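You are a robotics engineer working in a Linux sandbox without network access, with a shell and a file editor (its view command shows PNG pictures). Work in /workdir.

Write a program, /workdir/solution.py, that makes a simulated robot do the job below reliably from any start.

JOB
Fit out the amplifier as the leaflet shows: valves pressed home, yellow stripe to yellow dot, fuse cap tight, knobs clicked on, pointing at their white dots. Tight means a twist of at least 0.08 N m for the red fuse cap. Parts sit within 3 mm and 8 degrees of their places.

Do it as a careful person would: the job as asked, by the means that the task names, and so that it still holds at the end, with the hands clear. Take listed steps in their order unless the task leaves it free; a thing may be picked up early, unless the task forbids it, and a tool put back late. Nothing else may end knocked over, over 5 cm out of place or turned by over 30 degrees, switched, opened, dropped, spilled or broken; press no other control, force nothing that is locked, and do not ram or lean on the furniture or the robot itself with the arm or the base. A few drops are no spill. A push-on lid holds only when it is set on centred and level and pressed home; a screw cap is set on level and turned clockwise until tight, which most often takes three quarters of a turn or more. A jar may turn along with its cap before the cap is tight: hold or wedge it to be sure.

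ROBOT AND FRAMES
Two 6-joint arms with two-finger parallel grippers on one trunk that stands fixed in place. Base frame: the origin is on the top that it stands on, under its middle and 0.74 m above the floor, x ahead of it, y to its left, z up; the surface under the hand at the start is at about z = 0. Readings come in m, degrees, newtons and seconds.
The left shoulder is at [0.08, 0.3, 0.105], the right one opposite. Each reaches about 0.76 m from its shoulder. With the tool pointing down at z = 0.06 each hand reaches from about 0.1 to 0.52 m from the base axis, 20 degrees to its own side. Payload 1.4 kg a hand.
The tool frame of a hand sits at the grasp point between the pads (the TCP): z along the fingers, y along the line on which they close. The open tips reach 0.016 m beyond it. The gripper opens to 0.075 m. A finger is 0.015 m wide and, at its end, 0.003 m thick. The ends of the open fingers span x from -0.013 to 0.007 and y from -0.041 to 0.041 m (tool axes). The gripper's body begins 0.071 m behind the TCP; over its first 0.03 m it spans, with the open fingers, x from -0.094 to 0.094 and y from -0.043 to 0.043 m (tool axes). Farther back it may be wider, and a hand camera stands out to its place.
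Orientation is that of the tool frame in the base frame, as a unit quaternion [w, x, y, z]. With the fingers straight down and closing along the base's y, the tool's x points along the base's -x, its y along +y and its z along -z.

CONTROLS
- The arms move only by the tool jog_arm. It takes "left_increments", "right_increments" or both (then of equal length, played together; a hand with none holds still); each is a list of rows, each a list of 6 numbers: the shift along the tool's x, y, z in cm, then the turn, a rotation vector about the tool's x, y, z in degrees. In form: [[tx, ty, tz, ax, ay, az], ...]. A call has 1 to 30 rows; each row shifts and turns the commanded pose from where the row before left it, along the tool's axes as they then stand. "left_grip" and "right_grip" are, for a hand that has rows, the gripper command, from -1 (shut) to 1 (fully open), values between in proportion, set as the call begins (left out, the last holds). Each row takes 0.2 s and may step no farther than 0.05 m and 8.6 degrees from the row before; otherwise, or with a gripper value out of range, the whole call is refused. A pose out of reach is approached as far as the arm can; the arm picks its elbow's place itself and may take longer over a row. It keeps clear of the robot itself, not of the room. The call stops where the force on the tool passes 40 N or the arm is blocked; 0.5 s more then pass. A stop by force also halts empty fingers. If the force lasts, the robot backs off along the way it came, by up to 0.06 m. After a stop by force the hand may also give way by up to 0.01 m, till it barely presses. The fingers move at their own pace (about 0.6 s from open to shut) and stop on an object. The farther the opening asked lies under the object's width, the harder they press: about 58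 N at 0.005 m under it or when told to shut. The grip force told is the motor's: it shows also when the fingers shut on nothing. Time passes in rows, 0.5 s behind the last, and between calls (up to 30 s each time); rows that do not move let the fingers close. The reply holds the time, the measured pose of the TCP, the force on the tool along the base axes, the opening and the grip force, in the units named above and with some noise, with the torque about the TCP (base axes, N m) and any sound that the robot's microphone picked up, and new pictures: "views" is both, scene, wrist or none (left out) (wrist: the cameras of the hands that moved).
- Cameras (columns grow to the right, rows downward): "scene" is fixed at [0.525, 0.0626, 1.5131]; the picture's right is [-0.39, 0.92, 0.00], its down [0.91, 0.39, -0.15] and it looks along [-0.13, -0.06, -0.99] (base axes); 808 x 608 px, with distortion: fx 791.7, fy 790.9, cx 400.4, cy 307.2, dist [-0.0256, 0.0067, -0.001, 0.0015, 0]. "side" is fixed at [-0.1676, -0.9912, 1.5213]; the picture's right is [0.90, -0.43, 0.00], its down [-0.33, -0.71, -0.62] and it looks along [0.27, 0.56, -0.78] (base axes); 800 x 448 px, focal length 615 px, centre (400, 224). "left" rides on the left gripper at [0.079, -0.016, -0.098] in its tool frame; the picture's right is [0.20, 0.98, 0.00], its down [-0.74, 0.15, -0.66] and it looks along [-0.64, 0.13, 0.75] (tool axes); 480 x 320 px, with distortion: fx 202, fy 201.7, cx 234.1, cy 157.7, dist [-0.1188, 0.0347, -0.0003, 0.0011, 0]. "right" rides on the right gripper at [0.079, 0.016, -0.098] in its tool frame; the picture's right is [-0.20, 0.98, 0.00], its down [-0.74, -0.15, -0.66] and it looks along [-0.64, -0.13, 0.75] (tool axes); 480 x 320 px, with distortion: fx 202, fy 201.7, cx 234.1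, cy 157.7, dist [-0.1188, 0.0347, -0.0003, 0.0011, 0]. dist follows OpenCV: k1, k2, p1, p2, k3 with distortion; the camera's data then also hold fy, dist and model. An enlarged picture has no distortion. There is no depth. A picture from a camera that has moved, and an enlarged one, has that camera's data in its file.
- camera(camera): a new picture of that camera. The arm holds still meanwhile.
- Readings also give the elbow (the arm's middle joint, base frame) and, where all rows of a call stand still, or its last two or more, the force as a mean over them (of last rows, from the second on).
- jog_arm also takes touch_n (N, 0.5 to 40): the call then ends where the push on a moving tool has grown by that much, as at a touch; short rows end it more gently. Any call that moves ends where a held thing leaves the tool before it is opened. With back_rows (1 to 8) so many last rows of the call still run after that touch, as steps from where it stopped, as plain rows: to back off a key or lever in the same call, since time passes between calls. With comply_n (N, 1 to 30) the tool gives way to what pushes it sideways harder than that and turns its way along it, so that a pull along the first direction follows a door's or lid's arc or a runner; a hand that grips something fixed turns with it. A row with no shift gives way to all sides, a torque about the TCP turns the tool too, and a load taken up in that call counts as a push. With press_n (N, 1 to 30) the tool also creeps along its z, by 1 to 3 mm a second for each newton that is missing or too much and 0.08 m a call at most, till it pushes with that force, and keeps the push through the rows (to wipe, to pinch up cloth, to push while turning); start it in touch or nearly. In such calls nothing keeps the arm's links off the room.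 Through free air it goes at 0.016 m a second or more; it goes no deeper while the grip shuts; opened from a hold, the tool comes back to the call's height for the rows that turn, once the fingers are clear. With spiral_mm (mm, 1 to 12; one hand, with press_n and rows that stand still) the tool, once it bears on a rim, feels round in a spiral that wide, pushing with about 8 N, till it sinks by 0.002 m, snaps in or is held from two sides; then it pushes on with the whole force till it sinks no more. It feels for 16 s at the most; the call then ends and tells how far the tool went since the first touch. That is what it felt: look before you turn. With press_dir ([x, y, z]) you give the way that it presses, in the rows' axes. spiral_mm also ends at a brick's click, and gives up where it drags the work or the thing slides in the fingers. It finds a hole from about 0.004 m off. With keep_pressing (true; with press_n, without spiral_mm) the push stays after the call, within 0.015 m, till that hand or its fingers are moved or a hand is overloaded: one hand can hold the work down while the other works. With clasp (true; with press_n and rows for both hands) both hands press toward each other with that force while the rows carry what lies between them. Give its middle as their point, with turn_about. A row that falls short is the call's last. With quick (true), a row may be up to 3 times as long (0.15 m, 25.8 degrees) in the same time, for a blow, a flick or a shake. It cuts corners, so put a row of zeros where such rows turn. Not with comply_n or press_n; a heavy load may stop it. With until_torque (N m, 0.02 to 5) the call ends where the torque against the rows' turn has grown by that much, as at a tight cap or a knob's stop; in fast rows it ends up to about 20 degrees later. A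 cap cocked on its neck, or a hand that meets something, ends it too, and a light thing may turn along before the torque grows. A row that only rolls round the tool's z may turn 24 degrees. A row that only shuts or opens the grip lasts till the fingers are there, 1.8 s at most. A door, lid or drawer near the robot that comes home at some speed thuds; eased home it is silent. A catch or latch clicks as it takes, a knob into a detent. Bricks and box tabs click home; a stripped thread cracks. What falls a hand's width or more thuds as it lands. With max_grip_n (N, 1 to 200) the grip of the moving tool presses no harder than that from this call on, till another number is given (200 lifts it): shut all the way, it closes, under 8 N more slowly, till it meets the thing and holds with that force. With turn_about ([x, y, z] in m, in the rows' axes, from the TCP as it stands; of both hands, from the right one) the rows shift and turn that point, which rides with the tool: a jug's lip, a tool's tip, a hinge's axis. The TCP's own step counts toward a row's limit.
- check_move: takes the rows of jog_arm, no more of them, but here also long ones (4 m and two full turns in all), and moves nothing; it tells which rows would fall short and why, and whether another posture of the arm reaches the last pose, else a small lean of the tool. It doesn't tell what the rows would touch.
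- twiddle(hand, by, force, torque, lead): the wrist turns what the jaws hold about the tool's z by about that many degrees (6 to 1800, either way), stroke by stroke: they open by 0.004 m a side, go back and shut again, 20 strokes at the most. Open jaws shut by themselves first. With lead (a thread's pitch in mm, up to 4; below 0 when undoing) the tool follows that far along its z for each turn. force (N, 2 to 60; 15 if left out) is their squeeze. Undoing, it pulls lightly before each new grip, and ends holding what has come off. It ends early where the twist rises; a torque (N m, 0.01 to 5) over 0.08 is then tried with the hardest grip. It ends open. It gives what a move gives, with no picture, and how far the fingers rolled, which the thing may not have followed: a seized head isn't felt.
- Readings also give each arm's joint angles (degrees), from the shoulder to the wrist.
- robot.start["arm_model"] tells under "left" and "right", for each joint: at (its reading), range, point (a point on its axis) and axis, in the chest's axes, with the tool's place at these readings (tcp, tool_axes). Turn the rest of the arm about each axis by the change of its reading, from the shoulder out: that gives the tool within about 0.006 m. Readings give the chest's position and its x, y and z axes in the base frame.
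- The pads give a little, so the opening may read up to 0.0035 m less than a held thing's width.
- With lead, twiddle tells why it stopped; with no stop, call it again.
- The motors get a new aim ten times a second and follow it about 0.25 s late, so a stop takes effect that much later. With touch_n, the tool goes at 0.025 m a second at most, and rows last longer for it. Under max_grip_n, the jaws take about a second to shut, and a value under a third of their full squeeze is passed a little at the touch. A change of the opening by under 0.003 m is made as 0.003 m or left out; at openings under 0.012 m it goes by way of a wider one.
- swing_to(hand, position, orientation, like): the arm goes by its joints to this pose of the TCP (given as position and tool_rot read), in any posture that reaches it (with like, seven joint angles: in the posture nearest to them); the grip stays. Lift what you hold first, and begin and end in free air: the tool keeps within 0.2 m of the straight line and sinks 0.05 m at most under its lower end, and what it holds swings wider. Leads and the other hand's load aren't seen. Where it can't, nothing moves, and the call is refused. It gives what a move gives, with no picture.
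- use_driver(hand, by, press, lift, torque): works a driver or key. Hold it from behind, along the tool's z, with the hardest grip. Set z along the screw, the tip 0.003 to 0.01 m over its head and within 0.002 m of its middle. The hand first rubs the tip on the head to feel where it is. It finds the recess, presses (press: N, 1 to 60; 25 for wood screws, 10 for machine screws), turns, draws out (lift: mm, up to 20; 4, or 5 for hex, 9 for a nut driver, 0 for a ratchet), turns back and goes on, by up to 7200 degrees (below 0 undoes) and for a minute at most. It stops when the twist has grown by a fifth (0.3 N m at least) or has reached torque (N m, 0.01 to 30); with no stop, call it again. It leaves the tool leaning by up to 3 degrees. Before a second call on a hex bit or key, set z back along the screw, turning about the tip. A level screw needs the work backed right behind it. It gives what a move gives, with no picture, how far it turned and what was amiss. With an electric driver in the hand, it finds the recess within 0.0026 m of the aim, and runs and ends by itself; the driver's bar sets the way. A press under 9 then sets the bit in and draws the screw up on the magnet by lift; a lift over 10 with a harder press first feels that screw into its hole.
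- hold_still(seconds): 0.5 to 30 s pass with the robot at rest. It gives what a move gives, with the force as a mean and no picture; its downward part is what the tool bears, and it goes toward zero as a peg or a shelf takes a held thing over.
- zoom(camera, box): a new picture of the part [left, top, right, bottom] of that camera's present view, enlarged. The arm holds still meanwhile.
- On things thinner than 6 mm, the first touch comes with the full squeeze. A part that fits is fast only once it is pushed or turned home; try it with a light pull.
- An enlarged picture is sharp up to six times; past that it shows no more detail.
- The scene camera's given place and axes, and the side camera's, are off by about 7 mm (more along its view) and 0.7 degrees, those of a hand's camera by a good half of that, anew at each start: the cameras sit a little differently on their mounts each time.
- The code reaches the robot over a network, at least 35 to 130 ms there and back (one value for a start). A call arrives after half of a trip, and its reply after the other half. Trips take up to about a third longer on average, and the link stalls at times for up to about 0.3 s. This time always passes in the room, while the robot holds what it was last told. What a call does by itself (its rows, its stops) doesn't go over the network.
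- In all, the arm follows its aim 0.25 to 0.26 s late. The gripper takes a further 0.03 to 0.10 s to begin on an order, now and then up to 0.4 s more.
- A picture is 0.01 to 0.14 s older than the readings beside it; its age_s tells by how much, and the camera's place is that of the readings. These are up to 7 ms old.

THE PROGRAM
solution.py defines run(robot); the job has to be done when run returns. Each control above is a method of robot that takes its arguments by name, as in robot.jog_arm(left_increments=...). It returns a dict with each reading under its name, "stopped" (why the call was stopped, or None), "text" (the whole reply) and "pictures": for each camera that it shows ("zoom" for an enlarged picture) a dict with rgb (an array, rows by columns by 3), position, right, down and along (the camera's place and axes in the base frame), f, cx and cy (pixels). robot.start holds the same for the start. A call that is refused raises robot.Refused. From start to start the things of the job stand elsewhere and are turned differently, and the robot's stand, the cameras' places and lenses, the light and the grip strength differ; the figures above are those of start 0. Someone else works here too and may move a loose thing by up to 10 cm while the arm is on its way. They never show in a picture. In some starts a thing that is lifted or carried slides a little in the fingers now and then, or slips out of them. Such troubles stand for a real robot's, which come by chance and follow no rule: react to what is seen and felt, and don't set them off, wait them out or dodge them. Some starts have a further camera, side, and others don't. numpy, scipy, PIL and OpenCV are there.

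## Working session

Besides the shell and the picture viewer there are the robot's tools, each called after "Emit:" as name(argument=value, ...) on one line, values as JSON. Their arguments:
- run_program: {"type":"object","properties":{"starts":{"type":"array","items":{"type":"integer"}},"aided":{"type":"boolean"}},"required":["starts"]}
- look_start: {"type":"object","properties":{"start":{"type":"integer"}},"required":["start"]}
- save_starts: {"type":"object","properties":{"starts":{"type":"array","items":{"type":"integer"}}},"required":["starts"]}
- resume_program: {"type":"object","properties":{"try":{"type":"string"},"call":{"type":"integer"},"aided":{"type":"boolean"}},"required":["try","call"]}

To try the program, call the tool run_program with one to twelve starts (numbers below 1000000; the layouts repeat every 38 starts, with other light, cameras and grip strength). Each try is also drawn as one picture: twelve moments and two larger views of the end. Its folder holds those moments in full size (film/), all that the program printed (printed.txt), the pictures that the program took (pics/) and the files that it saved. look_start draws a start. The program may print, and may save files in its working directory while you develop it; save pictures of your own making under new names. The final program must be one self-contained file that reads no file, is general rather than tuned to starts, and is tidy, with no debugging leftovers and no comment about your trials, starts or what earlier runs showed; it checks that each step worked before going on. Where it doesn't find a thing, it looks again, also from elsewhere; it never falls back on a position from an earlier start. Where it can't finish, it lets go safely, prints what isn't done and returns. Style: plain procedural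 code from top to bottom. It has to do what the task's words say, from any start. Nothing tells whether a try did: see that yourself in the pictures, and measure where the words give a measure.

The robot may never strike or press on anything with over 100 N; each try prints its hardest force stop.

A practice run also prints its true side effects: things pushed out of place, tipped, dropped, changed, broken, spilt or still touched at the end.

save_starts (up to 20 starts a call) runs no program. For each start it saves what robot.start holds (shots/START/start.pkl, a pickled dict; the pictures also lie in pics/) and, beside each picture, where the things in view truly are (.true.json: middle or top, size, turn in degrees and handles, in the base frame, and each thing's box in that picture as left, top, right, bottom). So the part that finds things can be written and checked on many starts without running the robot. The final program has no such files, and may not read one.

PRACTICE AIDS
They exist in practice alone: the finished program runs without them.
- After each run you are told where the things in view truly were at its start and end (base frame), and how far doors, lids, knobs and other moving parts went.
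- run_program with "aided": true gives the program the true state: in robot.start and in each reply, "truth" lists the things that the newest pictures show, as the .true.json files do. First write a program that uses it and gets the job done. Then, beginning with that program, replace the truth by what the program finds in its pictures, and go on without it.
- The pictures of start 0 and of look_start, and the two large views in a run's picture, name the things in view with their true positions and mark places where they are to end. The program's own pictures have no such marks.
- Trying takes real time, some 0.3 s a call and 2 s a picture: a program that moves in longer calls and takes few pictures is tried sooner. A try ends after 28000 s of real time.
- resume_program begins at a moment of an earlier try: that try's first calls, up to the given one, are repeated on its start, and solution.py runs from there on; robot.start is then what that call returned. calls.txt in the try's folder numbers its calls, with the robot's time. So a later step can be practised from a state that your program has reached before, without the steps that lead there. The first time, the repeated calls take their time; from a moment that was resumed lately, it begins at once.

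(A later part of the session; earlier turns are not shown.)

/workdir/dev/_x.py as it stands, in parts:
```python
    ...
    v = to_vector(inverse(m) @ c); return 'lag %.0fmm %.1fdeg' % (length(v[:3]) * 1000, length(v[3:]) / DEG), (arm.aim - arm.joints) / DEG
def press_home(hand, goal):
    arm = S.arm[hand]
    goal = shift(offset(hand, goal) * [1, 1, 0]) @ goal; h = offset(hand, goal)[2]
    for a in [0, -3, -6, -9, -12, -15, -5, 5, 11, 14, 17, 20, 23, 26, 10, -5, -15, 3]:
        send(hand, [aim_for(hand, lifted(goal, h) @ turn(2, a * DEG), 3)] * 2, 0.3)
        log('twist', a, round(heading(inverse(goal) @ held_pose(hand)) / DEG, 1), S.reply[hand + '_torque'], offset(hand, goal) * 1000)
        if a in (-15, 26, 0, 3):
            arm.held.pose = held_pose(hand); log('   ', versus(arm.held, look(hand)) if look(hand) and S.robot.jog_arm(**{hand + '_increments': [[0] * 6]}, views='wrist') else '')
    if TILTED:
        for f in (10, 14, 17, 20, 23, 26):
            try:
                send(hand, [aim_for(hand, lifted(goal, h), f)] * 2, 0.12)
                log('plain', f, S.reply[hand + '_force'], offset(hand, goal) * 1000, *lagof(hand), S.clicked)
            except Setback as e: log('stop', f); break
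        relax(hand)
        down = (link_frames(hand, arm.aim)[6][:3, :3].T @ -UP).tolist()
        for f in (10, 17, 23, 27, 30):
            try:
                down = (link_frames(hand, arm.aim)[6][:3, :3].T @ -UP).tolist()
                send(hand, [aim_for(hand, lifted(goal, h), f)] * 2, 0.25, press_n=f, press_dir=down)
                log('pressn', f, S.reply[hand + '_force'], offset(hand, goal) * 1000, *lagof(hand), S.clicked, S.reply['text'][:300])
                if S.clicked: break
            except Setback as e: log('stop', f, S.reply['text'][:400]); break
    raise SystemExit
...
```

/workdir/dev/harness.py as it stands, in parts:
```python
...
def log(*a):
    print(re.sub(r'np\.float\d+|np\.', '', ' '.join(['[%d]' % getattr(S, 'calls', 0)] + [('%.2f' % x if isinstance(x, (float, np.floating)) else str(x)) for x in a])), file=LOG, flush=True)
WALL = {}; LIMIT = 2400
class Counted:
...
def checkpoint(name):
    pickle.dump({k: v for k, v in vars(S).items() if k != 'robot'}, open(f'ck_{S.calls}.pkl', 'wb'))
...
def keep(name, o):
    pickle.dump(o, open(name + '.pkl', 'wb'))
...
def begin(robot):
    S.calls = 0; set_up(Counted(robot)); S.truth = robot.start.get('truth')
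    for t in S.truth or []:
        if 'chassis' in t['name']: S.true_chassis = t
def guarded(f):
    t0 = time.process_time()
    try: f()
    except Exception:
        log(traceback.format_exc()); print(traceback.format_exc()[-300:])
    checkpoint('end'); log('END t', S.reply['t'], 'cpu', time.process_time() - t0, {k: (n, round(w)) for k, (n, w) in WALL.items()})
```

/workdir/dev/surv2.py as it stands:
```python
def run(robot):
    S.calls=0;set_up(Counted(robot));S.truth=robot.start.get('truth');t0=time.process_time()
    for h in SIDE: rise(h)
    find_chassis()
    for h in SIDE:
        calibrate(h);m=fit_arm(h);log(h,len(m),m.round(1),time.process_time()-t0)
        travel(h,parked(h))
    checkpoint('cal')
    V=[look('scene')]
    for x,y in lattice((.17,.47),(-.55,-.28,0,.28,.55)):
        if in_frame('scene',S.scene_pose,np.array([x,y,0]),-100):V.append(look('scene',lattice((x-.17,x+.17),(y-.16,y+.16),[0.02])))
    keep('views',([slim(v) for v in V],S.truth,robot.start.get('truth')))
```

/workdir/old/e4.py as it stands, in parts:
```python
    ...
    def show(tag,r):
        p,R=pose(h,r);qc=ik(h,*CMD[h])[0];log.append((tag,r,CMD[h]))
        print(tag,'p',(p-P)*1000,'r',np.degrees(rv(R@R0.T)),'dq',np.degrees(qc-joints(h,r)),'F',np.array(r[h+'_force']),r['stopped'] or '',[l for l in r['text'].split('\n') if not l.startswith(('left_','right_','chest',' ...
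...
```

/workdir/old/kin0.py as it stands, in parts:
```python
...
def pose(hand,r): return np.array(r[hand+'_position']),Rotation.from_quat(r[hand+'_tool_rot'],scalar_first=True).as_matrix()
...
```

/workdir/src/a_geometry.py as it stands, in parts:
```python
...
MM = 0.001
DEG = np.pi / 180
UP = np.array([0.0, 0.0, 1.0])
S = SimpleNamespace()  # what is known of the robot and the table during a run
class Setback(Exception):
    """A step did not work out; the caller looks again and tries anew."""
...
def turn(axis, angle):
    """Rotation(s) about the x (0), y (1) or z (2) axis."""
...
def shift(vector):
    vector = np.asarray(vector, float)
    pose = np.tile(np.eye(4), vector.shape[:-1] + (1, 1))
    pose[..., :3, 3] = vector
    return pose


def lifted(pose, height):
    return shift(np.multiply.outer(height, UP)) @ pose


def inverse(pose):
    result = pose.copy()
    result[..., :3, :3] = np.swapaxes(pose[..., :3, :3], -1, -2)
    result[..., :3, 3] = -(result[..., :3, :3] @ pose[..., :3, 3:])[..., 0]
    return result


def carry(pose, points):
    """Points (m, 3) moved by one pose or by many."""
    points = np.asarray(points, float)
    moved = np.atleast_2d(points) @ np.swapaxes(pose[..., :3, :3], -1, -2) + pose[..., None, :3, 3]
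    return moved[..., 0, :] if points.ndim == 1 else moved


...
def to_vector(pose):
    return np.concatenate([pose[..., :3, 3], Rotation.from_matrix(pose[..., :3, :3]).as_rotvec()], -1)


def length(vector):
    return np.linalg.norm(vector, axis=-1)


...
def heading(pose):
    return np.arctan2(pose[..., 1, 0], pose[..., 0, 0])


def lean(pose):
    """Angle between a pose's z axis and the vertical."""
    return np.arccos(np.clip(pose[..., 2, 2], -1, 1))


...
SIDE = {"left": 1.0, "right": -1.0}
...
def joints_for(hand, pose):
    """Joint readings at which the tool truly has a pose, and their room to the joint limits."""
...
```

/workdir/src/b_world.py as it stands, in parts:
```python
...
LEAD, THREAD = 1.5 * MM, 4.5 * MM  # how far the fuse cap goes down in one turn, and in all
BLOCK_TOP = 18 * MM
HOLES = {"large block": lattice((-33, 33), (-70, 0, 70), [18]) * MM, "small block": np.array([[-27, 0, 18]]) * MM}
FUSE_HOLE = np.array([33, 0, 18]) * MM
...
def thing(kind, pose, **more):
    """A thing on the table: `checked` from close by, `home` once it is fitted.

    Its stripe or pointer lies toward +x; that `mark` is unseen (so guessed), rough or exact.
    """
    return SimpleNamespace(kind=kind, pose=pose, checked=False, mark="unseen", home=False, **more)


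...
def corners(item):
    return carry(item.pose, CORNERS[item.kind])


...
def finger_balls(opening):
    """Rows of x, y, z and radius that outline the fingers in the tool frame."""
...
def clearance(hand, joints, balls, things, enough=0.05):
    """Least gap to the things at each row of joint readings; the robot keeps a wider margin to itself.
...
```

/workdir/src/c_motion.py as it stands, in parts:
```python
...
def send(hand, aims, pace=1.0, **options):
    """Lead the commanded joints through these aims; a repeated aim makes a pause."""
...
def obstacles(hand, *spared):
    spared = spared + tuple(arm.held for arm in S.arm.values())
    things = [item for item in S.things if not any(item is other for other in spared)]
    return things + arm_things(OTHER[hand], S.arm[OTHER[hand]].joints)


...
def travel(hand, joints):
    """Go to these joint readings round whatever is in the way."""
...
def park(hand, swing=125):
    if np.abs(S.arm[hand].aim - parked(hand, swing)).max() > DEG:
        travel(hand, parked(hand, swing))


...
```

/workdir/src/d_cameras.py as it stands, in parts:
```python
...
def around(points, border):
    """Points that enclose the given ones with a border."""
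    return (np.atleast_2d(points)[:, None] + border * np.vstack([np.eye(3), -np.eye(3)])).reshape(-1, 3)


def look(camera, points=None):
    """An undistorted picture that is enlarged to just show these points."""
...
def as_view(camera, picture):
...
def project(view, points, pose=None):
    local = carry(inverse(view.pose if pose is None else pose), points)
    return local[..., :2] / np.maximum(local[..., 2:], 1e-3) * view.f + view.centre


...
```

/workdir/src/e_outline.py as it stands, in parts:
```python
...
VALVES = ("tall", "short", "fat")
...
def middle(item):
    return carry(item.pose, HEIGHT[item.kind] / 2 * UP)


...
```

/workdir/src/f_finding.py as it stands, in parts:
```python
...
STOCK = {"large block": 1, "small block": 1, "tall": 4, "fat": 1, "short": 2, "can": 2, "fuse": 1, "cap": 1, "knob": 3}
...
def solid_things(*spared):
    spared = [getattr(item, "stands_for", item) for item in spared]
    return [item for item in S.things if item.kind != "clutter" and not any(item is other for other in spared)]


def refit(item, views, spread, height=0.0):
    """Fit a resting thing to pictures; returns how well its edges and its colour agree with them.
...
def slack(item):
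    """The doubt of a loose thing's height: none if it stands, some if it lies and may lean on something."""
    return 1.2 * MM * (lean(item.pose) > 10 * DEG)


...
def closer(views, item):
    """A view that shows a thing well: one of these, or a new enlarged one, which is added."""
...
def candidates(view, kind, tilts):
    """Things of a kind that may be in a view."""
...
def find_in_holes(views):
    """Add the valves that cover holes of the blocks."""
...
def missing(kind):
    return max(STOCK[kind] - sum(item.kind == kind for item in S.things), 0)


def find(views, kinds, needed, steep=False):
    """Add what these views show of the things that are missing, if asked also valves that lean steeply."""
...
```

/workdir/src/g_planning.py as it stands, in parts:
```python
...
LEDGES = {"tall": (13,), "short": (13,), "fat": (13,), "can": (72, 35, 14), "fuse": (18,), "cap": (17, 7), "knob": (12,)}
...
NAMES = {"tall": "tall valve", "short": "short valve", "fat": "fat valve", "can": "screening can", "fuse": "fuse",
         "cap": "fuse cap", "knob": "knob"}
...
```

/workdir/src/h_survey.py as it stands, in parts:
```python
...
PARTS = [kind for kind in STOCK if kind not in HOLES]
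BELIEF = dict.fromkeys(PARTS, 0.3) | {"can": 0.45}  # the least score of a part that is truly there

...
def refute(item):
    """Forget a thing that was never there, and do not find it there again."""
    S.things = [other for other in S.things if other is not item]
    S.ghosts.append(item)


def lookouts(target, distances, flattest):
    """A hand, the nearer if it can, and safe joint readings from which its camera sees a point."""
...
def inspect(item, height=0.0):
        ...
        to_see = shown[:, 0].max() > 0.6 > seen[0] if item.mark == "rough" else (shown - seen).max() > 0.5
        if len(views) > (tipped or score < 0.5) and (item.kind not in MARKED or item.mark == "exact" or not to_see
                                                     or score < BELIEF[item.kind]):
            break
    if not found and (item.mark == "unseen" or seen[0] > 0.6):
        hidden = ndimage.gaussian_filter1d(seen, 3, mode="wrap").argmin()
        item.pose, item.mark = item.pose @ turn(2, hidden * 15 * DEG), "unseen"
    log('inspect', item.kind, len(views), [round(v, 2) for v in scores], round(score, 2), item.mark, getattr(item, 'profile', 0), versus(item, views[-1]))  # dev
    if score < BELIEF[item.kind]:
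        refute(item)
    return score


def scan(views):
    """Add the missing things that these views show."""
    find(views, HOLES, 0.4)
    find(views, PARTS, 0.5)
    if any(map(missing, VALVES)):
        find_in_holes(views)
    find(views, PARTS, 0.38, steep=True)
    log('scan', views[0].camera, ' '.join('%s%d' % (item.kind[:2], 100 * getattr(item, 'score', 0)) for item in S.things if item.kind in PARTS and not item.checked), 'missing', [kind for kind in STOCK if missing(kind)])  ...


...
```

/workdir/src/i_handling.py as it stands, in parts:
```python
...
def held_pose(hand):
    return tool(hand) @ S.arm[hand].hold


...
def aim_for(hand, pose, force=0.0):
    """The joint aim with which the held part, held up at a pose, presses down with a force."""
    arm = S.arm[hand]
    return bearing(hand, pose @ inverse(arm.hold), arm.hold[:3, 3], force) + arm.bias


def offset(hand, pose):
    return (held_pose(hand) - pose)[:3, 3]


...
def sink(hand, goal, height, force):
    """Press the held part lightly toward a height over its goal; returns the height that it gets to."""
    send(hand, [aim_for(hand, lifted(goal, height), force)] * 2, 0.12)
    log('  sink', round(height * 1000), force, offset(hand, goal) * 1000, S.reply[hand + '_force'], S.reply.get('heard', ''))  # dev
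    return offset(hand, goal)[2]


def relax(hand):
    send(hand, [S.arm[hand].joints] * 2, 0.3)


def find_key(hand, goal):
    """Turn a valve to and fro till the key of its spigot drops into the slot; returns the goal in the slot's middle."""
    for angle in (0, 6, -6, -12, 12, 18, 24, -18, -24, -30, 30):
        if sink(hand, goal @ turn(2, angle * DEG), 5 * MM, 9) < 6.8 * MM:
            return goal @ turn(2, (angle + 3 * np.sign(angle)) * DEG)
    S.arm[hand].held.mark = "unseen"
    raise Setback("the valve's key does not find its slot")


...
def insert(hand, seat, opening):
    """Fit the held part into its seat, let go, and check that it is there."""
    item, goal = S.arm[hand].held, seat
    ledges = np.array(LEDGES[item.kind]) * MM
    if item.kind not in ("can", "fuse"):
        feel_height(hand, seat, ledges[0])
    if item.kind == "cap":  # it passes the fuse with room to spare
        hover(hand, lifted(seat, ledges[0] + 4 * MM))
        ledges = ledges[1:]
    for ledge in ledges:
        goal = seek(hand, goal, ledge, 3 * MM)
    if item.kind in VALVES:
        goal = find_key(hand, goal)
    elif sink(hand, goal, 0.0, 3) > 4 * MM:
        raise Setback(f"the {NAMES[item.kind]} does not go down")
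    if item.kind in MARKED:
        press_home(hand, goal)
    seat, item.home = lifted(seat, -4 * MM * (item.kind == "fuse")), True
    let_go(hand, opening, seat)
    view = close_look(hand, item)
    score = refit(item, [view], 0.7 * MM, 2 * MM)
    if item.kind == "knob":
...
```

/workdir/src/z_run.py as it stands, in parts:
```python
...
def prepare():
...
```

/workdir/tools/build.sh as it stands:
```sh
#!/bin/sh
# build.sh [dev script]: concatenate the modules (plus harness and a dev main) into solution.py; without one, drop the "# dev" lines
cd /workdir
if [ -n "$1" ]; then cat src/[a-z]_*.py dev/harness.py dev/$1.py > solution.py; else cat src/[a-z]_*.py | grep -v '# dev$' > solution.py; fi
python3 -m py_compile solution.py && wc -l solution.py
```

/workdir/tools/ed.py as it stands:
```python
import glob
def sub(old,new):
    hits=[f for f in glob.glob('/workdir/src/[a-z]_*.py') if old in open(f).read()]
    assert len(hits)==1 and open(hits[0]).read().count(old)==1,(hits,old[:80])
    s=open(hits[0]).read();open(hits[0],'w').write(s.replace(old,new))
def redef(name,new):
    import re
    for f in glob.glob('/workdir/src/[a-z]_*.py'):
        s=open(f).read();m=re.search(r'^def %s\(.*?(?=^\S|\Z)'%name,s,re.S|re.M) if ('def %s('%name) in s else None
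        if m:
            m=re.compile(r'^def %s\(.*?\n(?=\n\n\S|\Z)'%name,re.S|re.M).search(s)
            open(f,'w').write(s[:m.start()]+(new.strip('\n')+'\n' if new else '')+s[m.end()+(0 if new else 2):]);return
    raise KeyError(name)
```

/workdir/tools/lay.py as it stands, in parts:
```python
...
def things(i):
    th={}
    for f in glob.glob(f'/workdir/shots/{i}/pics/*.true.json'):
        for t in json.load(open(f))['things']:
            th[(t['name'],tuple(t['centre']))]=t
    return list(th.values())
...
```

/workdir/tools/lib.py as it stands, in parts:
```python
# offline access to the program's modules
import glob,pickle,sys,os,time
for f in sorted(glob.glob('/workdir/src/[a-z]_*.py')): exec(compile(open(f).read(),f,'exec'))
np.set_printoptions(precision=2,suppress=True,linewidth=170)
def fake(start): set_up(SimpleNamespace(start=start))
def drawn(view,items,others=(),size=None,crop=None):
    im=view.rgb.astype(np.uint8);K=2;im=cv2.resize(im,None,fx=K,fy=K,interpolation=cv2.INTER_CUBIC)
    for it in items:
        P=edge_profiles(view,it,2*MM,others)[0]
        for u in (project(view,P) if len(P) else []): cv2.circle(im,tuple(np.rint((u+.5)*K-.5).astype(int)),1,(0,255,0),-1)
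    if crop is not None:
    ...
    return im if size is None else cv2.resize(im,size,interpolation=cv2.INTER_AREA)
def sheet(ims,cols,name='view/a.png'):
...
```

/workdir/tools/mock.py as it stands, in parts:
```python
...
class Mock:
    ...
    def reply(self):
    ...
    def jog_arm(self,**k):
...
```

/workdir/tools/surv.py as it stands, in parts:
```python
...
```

```bash
cd /workdir && export OMP_NUM_THREADS=1 OPENBLAS_NUM_THREADS=1; ls runs/036_start60 | grep -v ck_; cat >> tools/surv.py <<'E'

def run_survey(run):
    """scene views of the first survey of a full run"""
    import json,re
    d=f'/workdir/runs/{run}/';c=min(int(re.findall(r'\d+',f)[-1]) for f in glob.glob(d+'ck_*.pkl'))
    vars(S).update(pickle.load(open(d+f'ck_{c}.pkl','rb')));V=[]
    while os.path.exists(d+'pics/%03d_zoom.json'%(c+1)):
        c+=1;P=json.load(open(d+'pics/%03d_zoom.json'%c));P['rgb']=cv2.imread(d+'pics/%03d_zoom.png'%c)[...,::-1];V.append(as_view('scene',P))
    return V
def offline_closer(views,item):
    ok=[v for v in views[1:] if (np.abs(project(v,around(corners(item),8*MM))/v.size-.5)<.5).all()]
    return ok[0] if ok else max(views[1:],key=lambda v:-np.abs(project(v,middle(item))/v.size-.5).max())
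E
cat > /tmp/a.py <<'E'
exec(open('/workdir/tools/lib.py').read());exec(open('/workdir/tools/surv.py').read());closer=offline_closer
V=run_survey('036_start60');print(len(V),V[0].f)
find(V,HOLES,.4);find(V,PARTS,.5);find_in_holes(V);print([k for k in STOCK if missing(k)])
c=S.true_chassis;F=S.chassis.pose@inverse(shift([*c['centre'][:2],0])@turn(2,c['yaw']*DEG));p=carry(F,np.array([.354,.17,.051]))
R=[]
for it in candidates(V[0],'tall',[92,25]):
    v=closer(V,it);s=refit(it,[v],3*MM,slack(it));R.append((s,it,v))
R.sort(key=lambda r:-r[0]);near=[r for r in R if length(middle(r[1])-p)<.04]
for s,it,v in R[:5]+near[:5]: print(round(s,2),middle(it)*1000,round(lean(it.pose)/DEG),round(length(middle(it)-p)*1000))
t=thing('tall',shift(p)@shift(-.039*UP))
sheet([drawn(v,[it],solid_things(),(400,400),.16) for s,it,v in (R[:2]+near[:2])]+[drawn(closer(V,t),[t],[],(400,400),.16)],5)
E
python3 /tmp/a.py
```

```text
calls.txt
film
film.png
log.txt
pics
printed.txt
solution.py
vTraceback (most recent call last):
  File "/tmp/a.py", line 2, in <module>
    V=run_survey('036_start60');print(len(V),V[0].f)
                                             ~^^^
IndexError: list index out of range
```

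View /workdir/view/a.png

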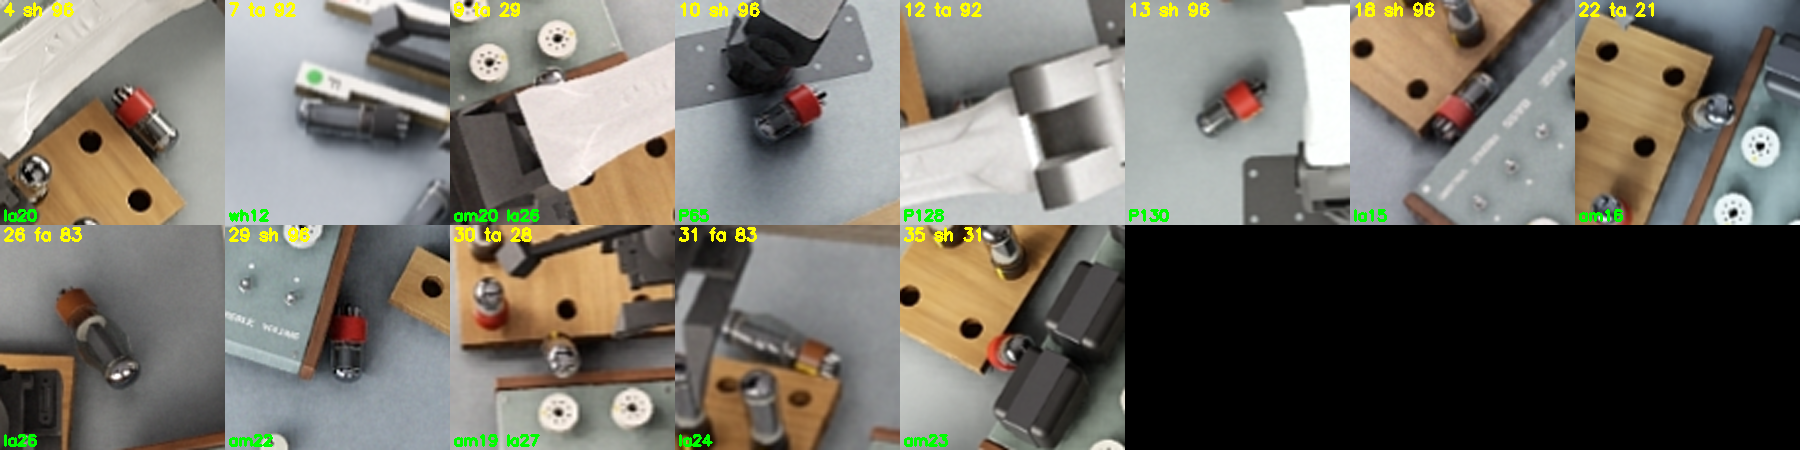

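```bash
cd /workdir && ls runs/036_start60/pics | grep png | sed 's/_zoom.png//' | sed -n 25,75p | tr '\n' ' '; ls runs/036_start60/pics | wc -l; ls runs/036_start60/ck_* | head -30 | tr '\n' ' ' | sed 's/runs.036_start60.//g'
```

```text
060 063 065 067 070 072 075 077 079 082 086 087 088 089 090 091 092 094 095 096 097 098 099 101 103 104 105 106 107 108 109 111 112 113 115 116 117 119 120 121 122 124 126 128 131 133 138 140 145 148 151 340
ck_154.pkl ck_169.pkl ck_187.pkl ck_198.pkl ck_207.pkl ck_224.pkl ck_237.pkl ck_251.pkl ck_271.pkl ck_287.pkl ck_315.pkl ck_330.pkl ck_353.pkl ck_366.pkl ck_389.pkl ck_413.pkl ck_422.pkl ck_429.pkl ck_436.pkl ck_443.pkl ck_67.pkl 
```

```bash
cd /workdir && python3 - <<'E'
import json,glob
for f in sorted(glob.glob('runs/036_start60/pics/*.json')):
    P=json.load(open(f))
    if P['position'][2]>1 and P['f']<1000: print(f[-13:-10],P['f'],end=' | ')
E
ls runs/035_start60/pics | grep png | tr '\n' ' ' | sed 's/_zoom.png//g'
```

```text
00_ 791.7 | 005 783.6 | 086 783.6 | 338 783.6 | 466 783.6 | 473 783.6 | 480 783.6 | 487 783.6 | 000_left.png 000_right.png 000_scene.png 000_side.png 005 006 011 013 016 018 020 023 025 027 030 032 035 037 039 042 050 052 054 057 059 062 064 066 069 071 074 076 078 081 085 086 087 088 089 090 091 093 094 095 096 097 098 
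```

```bash
cd /workdir && export OMP_NUM_THREADS=1 OPENBLAS_NUM_THREADS=1; python3 - <<'E'
s=open('tools/surv.py').read()
a=s.index("    while os.path.exists(d+'pics");b=s.index("    return V\ndef offline")
s=s[:a]+'''    for f in sorted(glob.glob(d+'pics/*_zoom.json'),key=lambda f:int(re.findall(r'\\d+',f)[-1]))[8:]:
        P=json.load(open(f));scene=np.allclose(P['position'],S.lens['scene']['position'],atol=1e-3)
        if V and not scene: break
        if scene and (V or abs(P['f']-S.lens['scene']['f'])<30): P['rgb']=cv2.imread(f[:-4]+'png')[...,::-1];V.append(as_view('scene',P))
'''+s[b:]
open('tools/surv.py','w').write(s)
E
python3 /tmp/a.py
```

```text
32 783.6
['tall']
0.47 [355.91 181.89  15.48] 93 36
0.46 [354.39 181.78  16.  ] 88 36
0.46 [725.87 202.51  15.93] 87 378
0.46 [297.04 652.37  15.67] 90 481
0.46 [297.03 652.03  16.28] 89 480
0.47 [355.91 181.89  15.48] 93 36
0.46 [354.39 181.78  16.  ] 88 36
0.44 [363.86 171.66  51.92] 27 14
0.43 [367.6  173.95  52.02] 30 17
0.43 [363.16 177.74  51.92] 32 13
```

View /workdir/view/a.png

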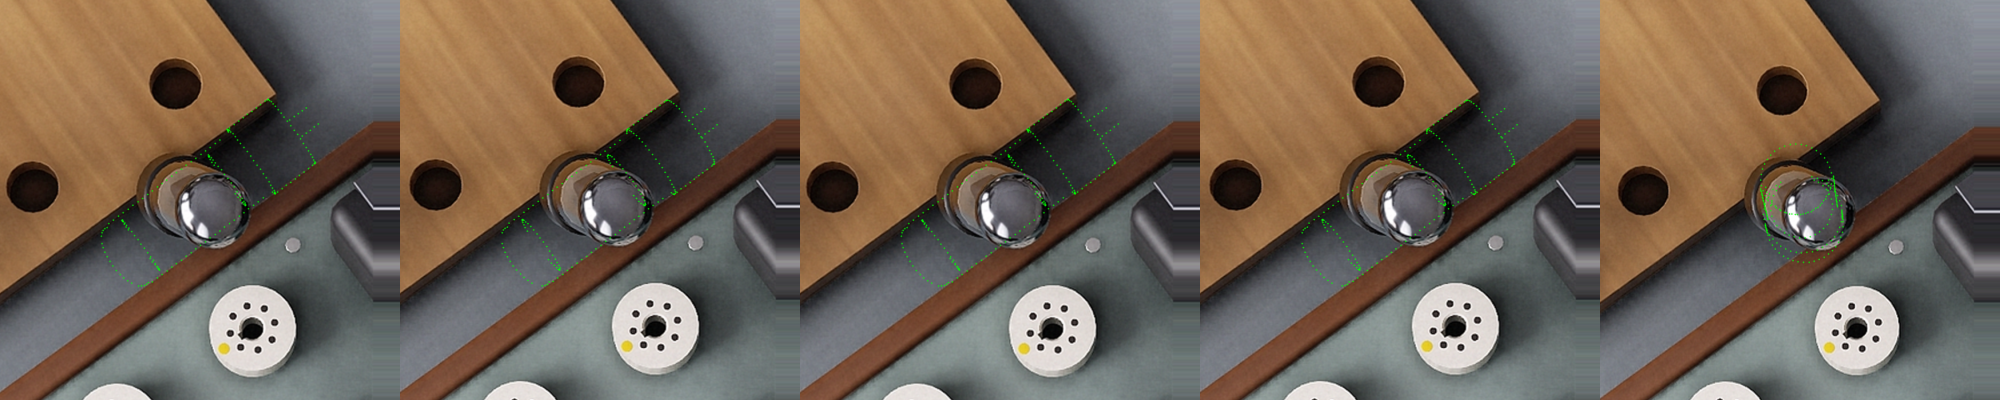

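```bash
cd /workdir && export OMP_NUM_THREADS=1 OPENBLAS_NUM_THREADS=1; python3 - <<'E'
exec(open('tools/ed.py').read())
# --- key centring and brisk press
redef('find_key','''
def can_turn(hand, pose):
    """Whether the arm has room to turn the held part to this pose."""
    arm = S.arm[hand]
    joints, room = joints_for(hand, pose @ inverse(arm.hold))
    return (room > DEG and abs(joints[4]) < 84 * DEG
            and clearance(hand, joints[None], finger_balls(arm.opening), obstacles(hand))[0] > 0)


def find_key(hand, goal):
    """Turn a valve to and fro till the key of its spigot drops into the slot; returns the goal as then turned."""
    for angle in (0, 8, -8, -16, 16, 24, -24, -32, 32):
        tried = goal @ turn(2, angle * DEG)
        if (not angle or can_turn(hand, tried)) and sink(hand, tried, 5 * MM, 9) < 6.8 * MM:
            return tried
    S.arm[hand].held.mark = "unseen"
    raise Setback("the valve's key does not find its slot")


def centre_key(hand, goal):
    """Turn a valve lightly within its key's play; if the slot stops it early, returns the goal in the slot's middle."""
    angles = [angle for angle in (11, -11, 18, -18, 25, -25) if can_turn(hand, goal @ turn(2, angle * DEG))]
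    for angle in angles[:2] if angles[:2] == [11, -11] else angles:
        tried, way = goal @ turn(2, angle * DEG), np.sign(angle)
        sink(hand, tried, 5 * MM, 3)
        lag = way * heading(inverse(held_pose(hand)) @ tried)
        log('  key', angle, lag / DEG, S.reply[hand + '_torque'][2])  # dev
        if lag > 1.7 * DEG:
            middle_of_slot = tried @ turn(2, -way * (lag + KEY_PLAY))
            return middle_of_slot if can_turn(hand, middle_of_slot) else goal
    return goal
''')
redef('press_home','''
def press_home(hand, goal):
    """Give a valve or a knob a firm push, harder if need be, till it snaps home."""
    free = sink(hand, goal, 5 * MM * (S.arm[hand].held.kind in VALVES), 9)
    for force in (20, 25, 30, 35):
        light, firm = (aim_for(hand, lifted(goal, offset(hand, goal)[2]), push) for push in (9, force))
        try:
            send(hand, [light, firm, firm, firm, light])
        except Setback as trouble:  # the robot may end a hard push by itself
            log('  stop', force, S.clicked)  # dev
        relax(hand)
        log('  relaxed', force, S.clicked, offset(hand, goal) * 1000, to_vector(inverse(goal) @ held_pose(hand))[3:] / DEG)  # dev
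        if S.clicked or offset(hand, goal)[2] < free - 3 * MM:
            return
    raise Setback(f"the {NAMES[S.arm[hand].held.kind]} does not snap home")
''')
sub('''    ledges = np.array(LEDGES[item.kind]) * MM
''','''    ledges, S.clicked = np.array(LEDGES[item.kind]) * MM, False
''')
sub('''        goal = find_key(hand, goal)
''','''        goal = centre_key(hand, find_key(hand, goal))
''')
sub('''BLOCK_TOP = 18 * MM
''','''KEY_PLAY = 13 * DEG  # how far a valve can turn either way in its socket
BLOCK_TOP = 18 * MM
''')
sub('''BELIEF = dict.fromkeys(PARTS, 0.3) | {"can": 0.45}''','''BELIEF = dict.fromkeys(PARTS, 0.36) | {"can": 0.45}''')
sub('''    """Add the missing things that these views show."""
''','''    """Add the missing things that these views show."""
    first = not hasattr(S, 'scanned'); S.scanned = True  # dev
''')
sub('''    log('scan', views[0].camera,''','''    keep_views('scan', views if first or views[0].camera != 'scene' else [])  # dev
    log('scan', views[0].camera,''')
sub('''    if score < BELIEF[item.kind]:
        refute(item)''','''    keep_views('insp', views if score < 0.45 or 0.2 < lean(item.pose) < 1.2 else [], item)  # dev
    if score < BELIEF[item.kind]:
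        refute(item)''')
E
cat >> dev/harness.py <<'E'
def keep_views(name, views, item=None):
    if views:
        keep('%s_%d' % (name, S.calls), ([SimpleNamespace(**(vars(v) | {'colours': {}})) for v in views], item, S.things, getattr(S, 'truth', None), getattr(S, 'true_chassis', None)))
E
sed -i "s/'cpu', time.process_time() - t0,/'cpu', time.process_time() - t0, 'rss', __import__('resource').getrusage(0).ru_maxrss >> 10,/; s/LIMIT = 2400/LIMIT = 3000/" dev/harness.py
echo "def keep_views(*a): pass" >> tools/lib.py
cat > dev/prep.py <<'E'
LIMIT = 900
def run(robot):
    begin(robot)
    def go():
        prepare()
        checkpoint('surveyed')
        for hand in SIDE: park(hand)
        v = look('scene'); T = S.robot.jog_arm(left_increments=[[0] * 6], views='scene').get('truth'); keep_views('final', [v])
        c = S.true_chassis; F = S.chassis.pose @ inverse(shift([*c['centre'][:2], 0]) @ turn(2, c['yaw'] * DEG))
        for t in T:
            if t['name'].endswith('valve') and 10 < t['tilt'] < 60:
                p = carry(F, np.array(t['centre'])); S.things.append(thing('can', shift(p - .03 * UP))); views = []
                for k in range(7):
                    hand, choices = lookouts(p, (0.2, 0.32) if k < 4 else (.3, .4), (65 if k < 4 else 45) * DEG)
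                    travel(hand, choices[0]); views.append(look(hand, around(p, .07) if k < 4 else None))
                S.things.pop(); keep_views('leaner', views, (t, p))
    guarded(go)
E
tools/build.sh prep
```

```text
2353 solution.py
```

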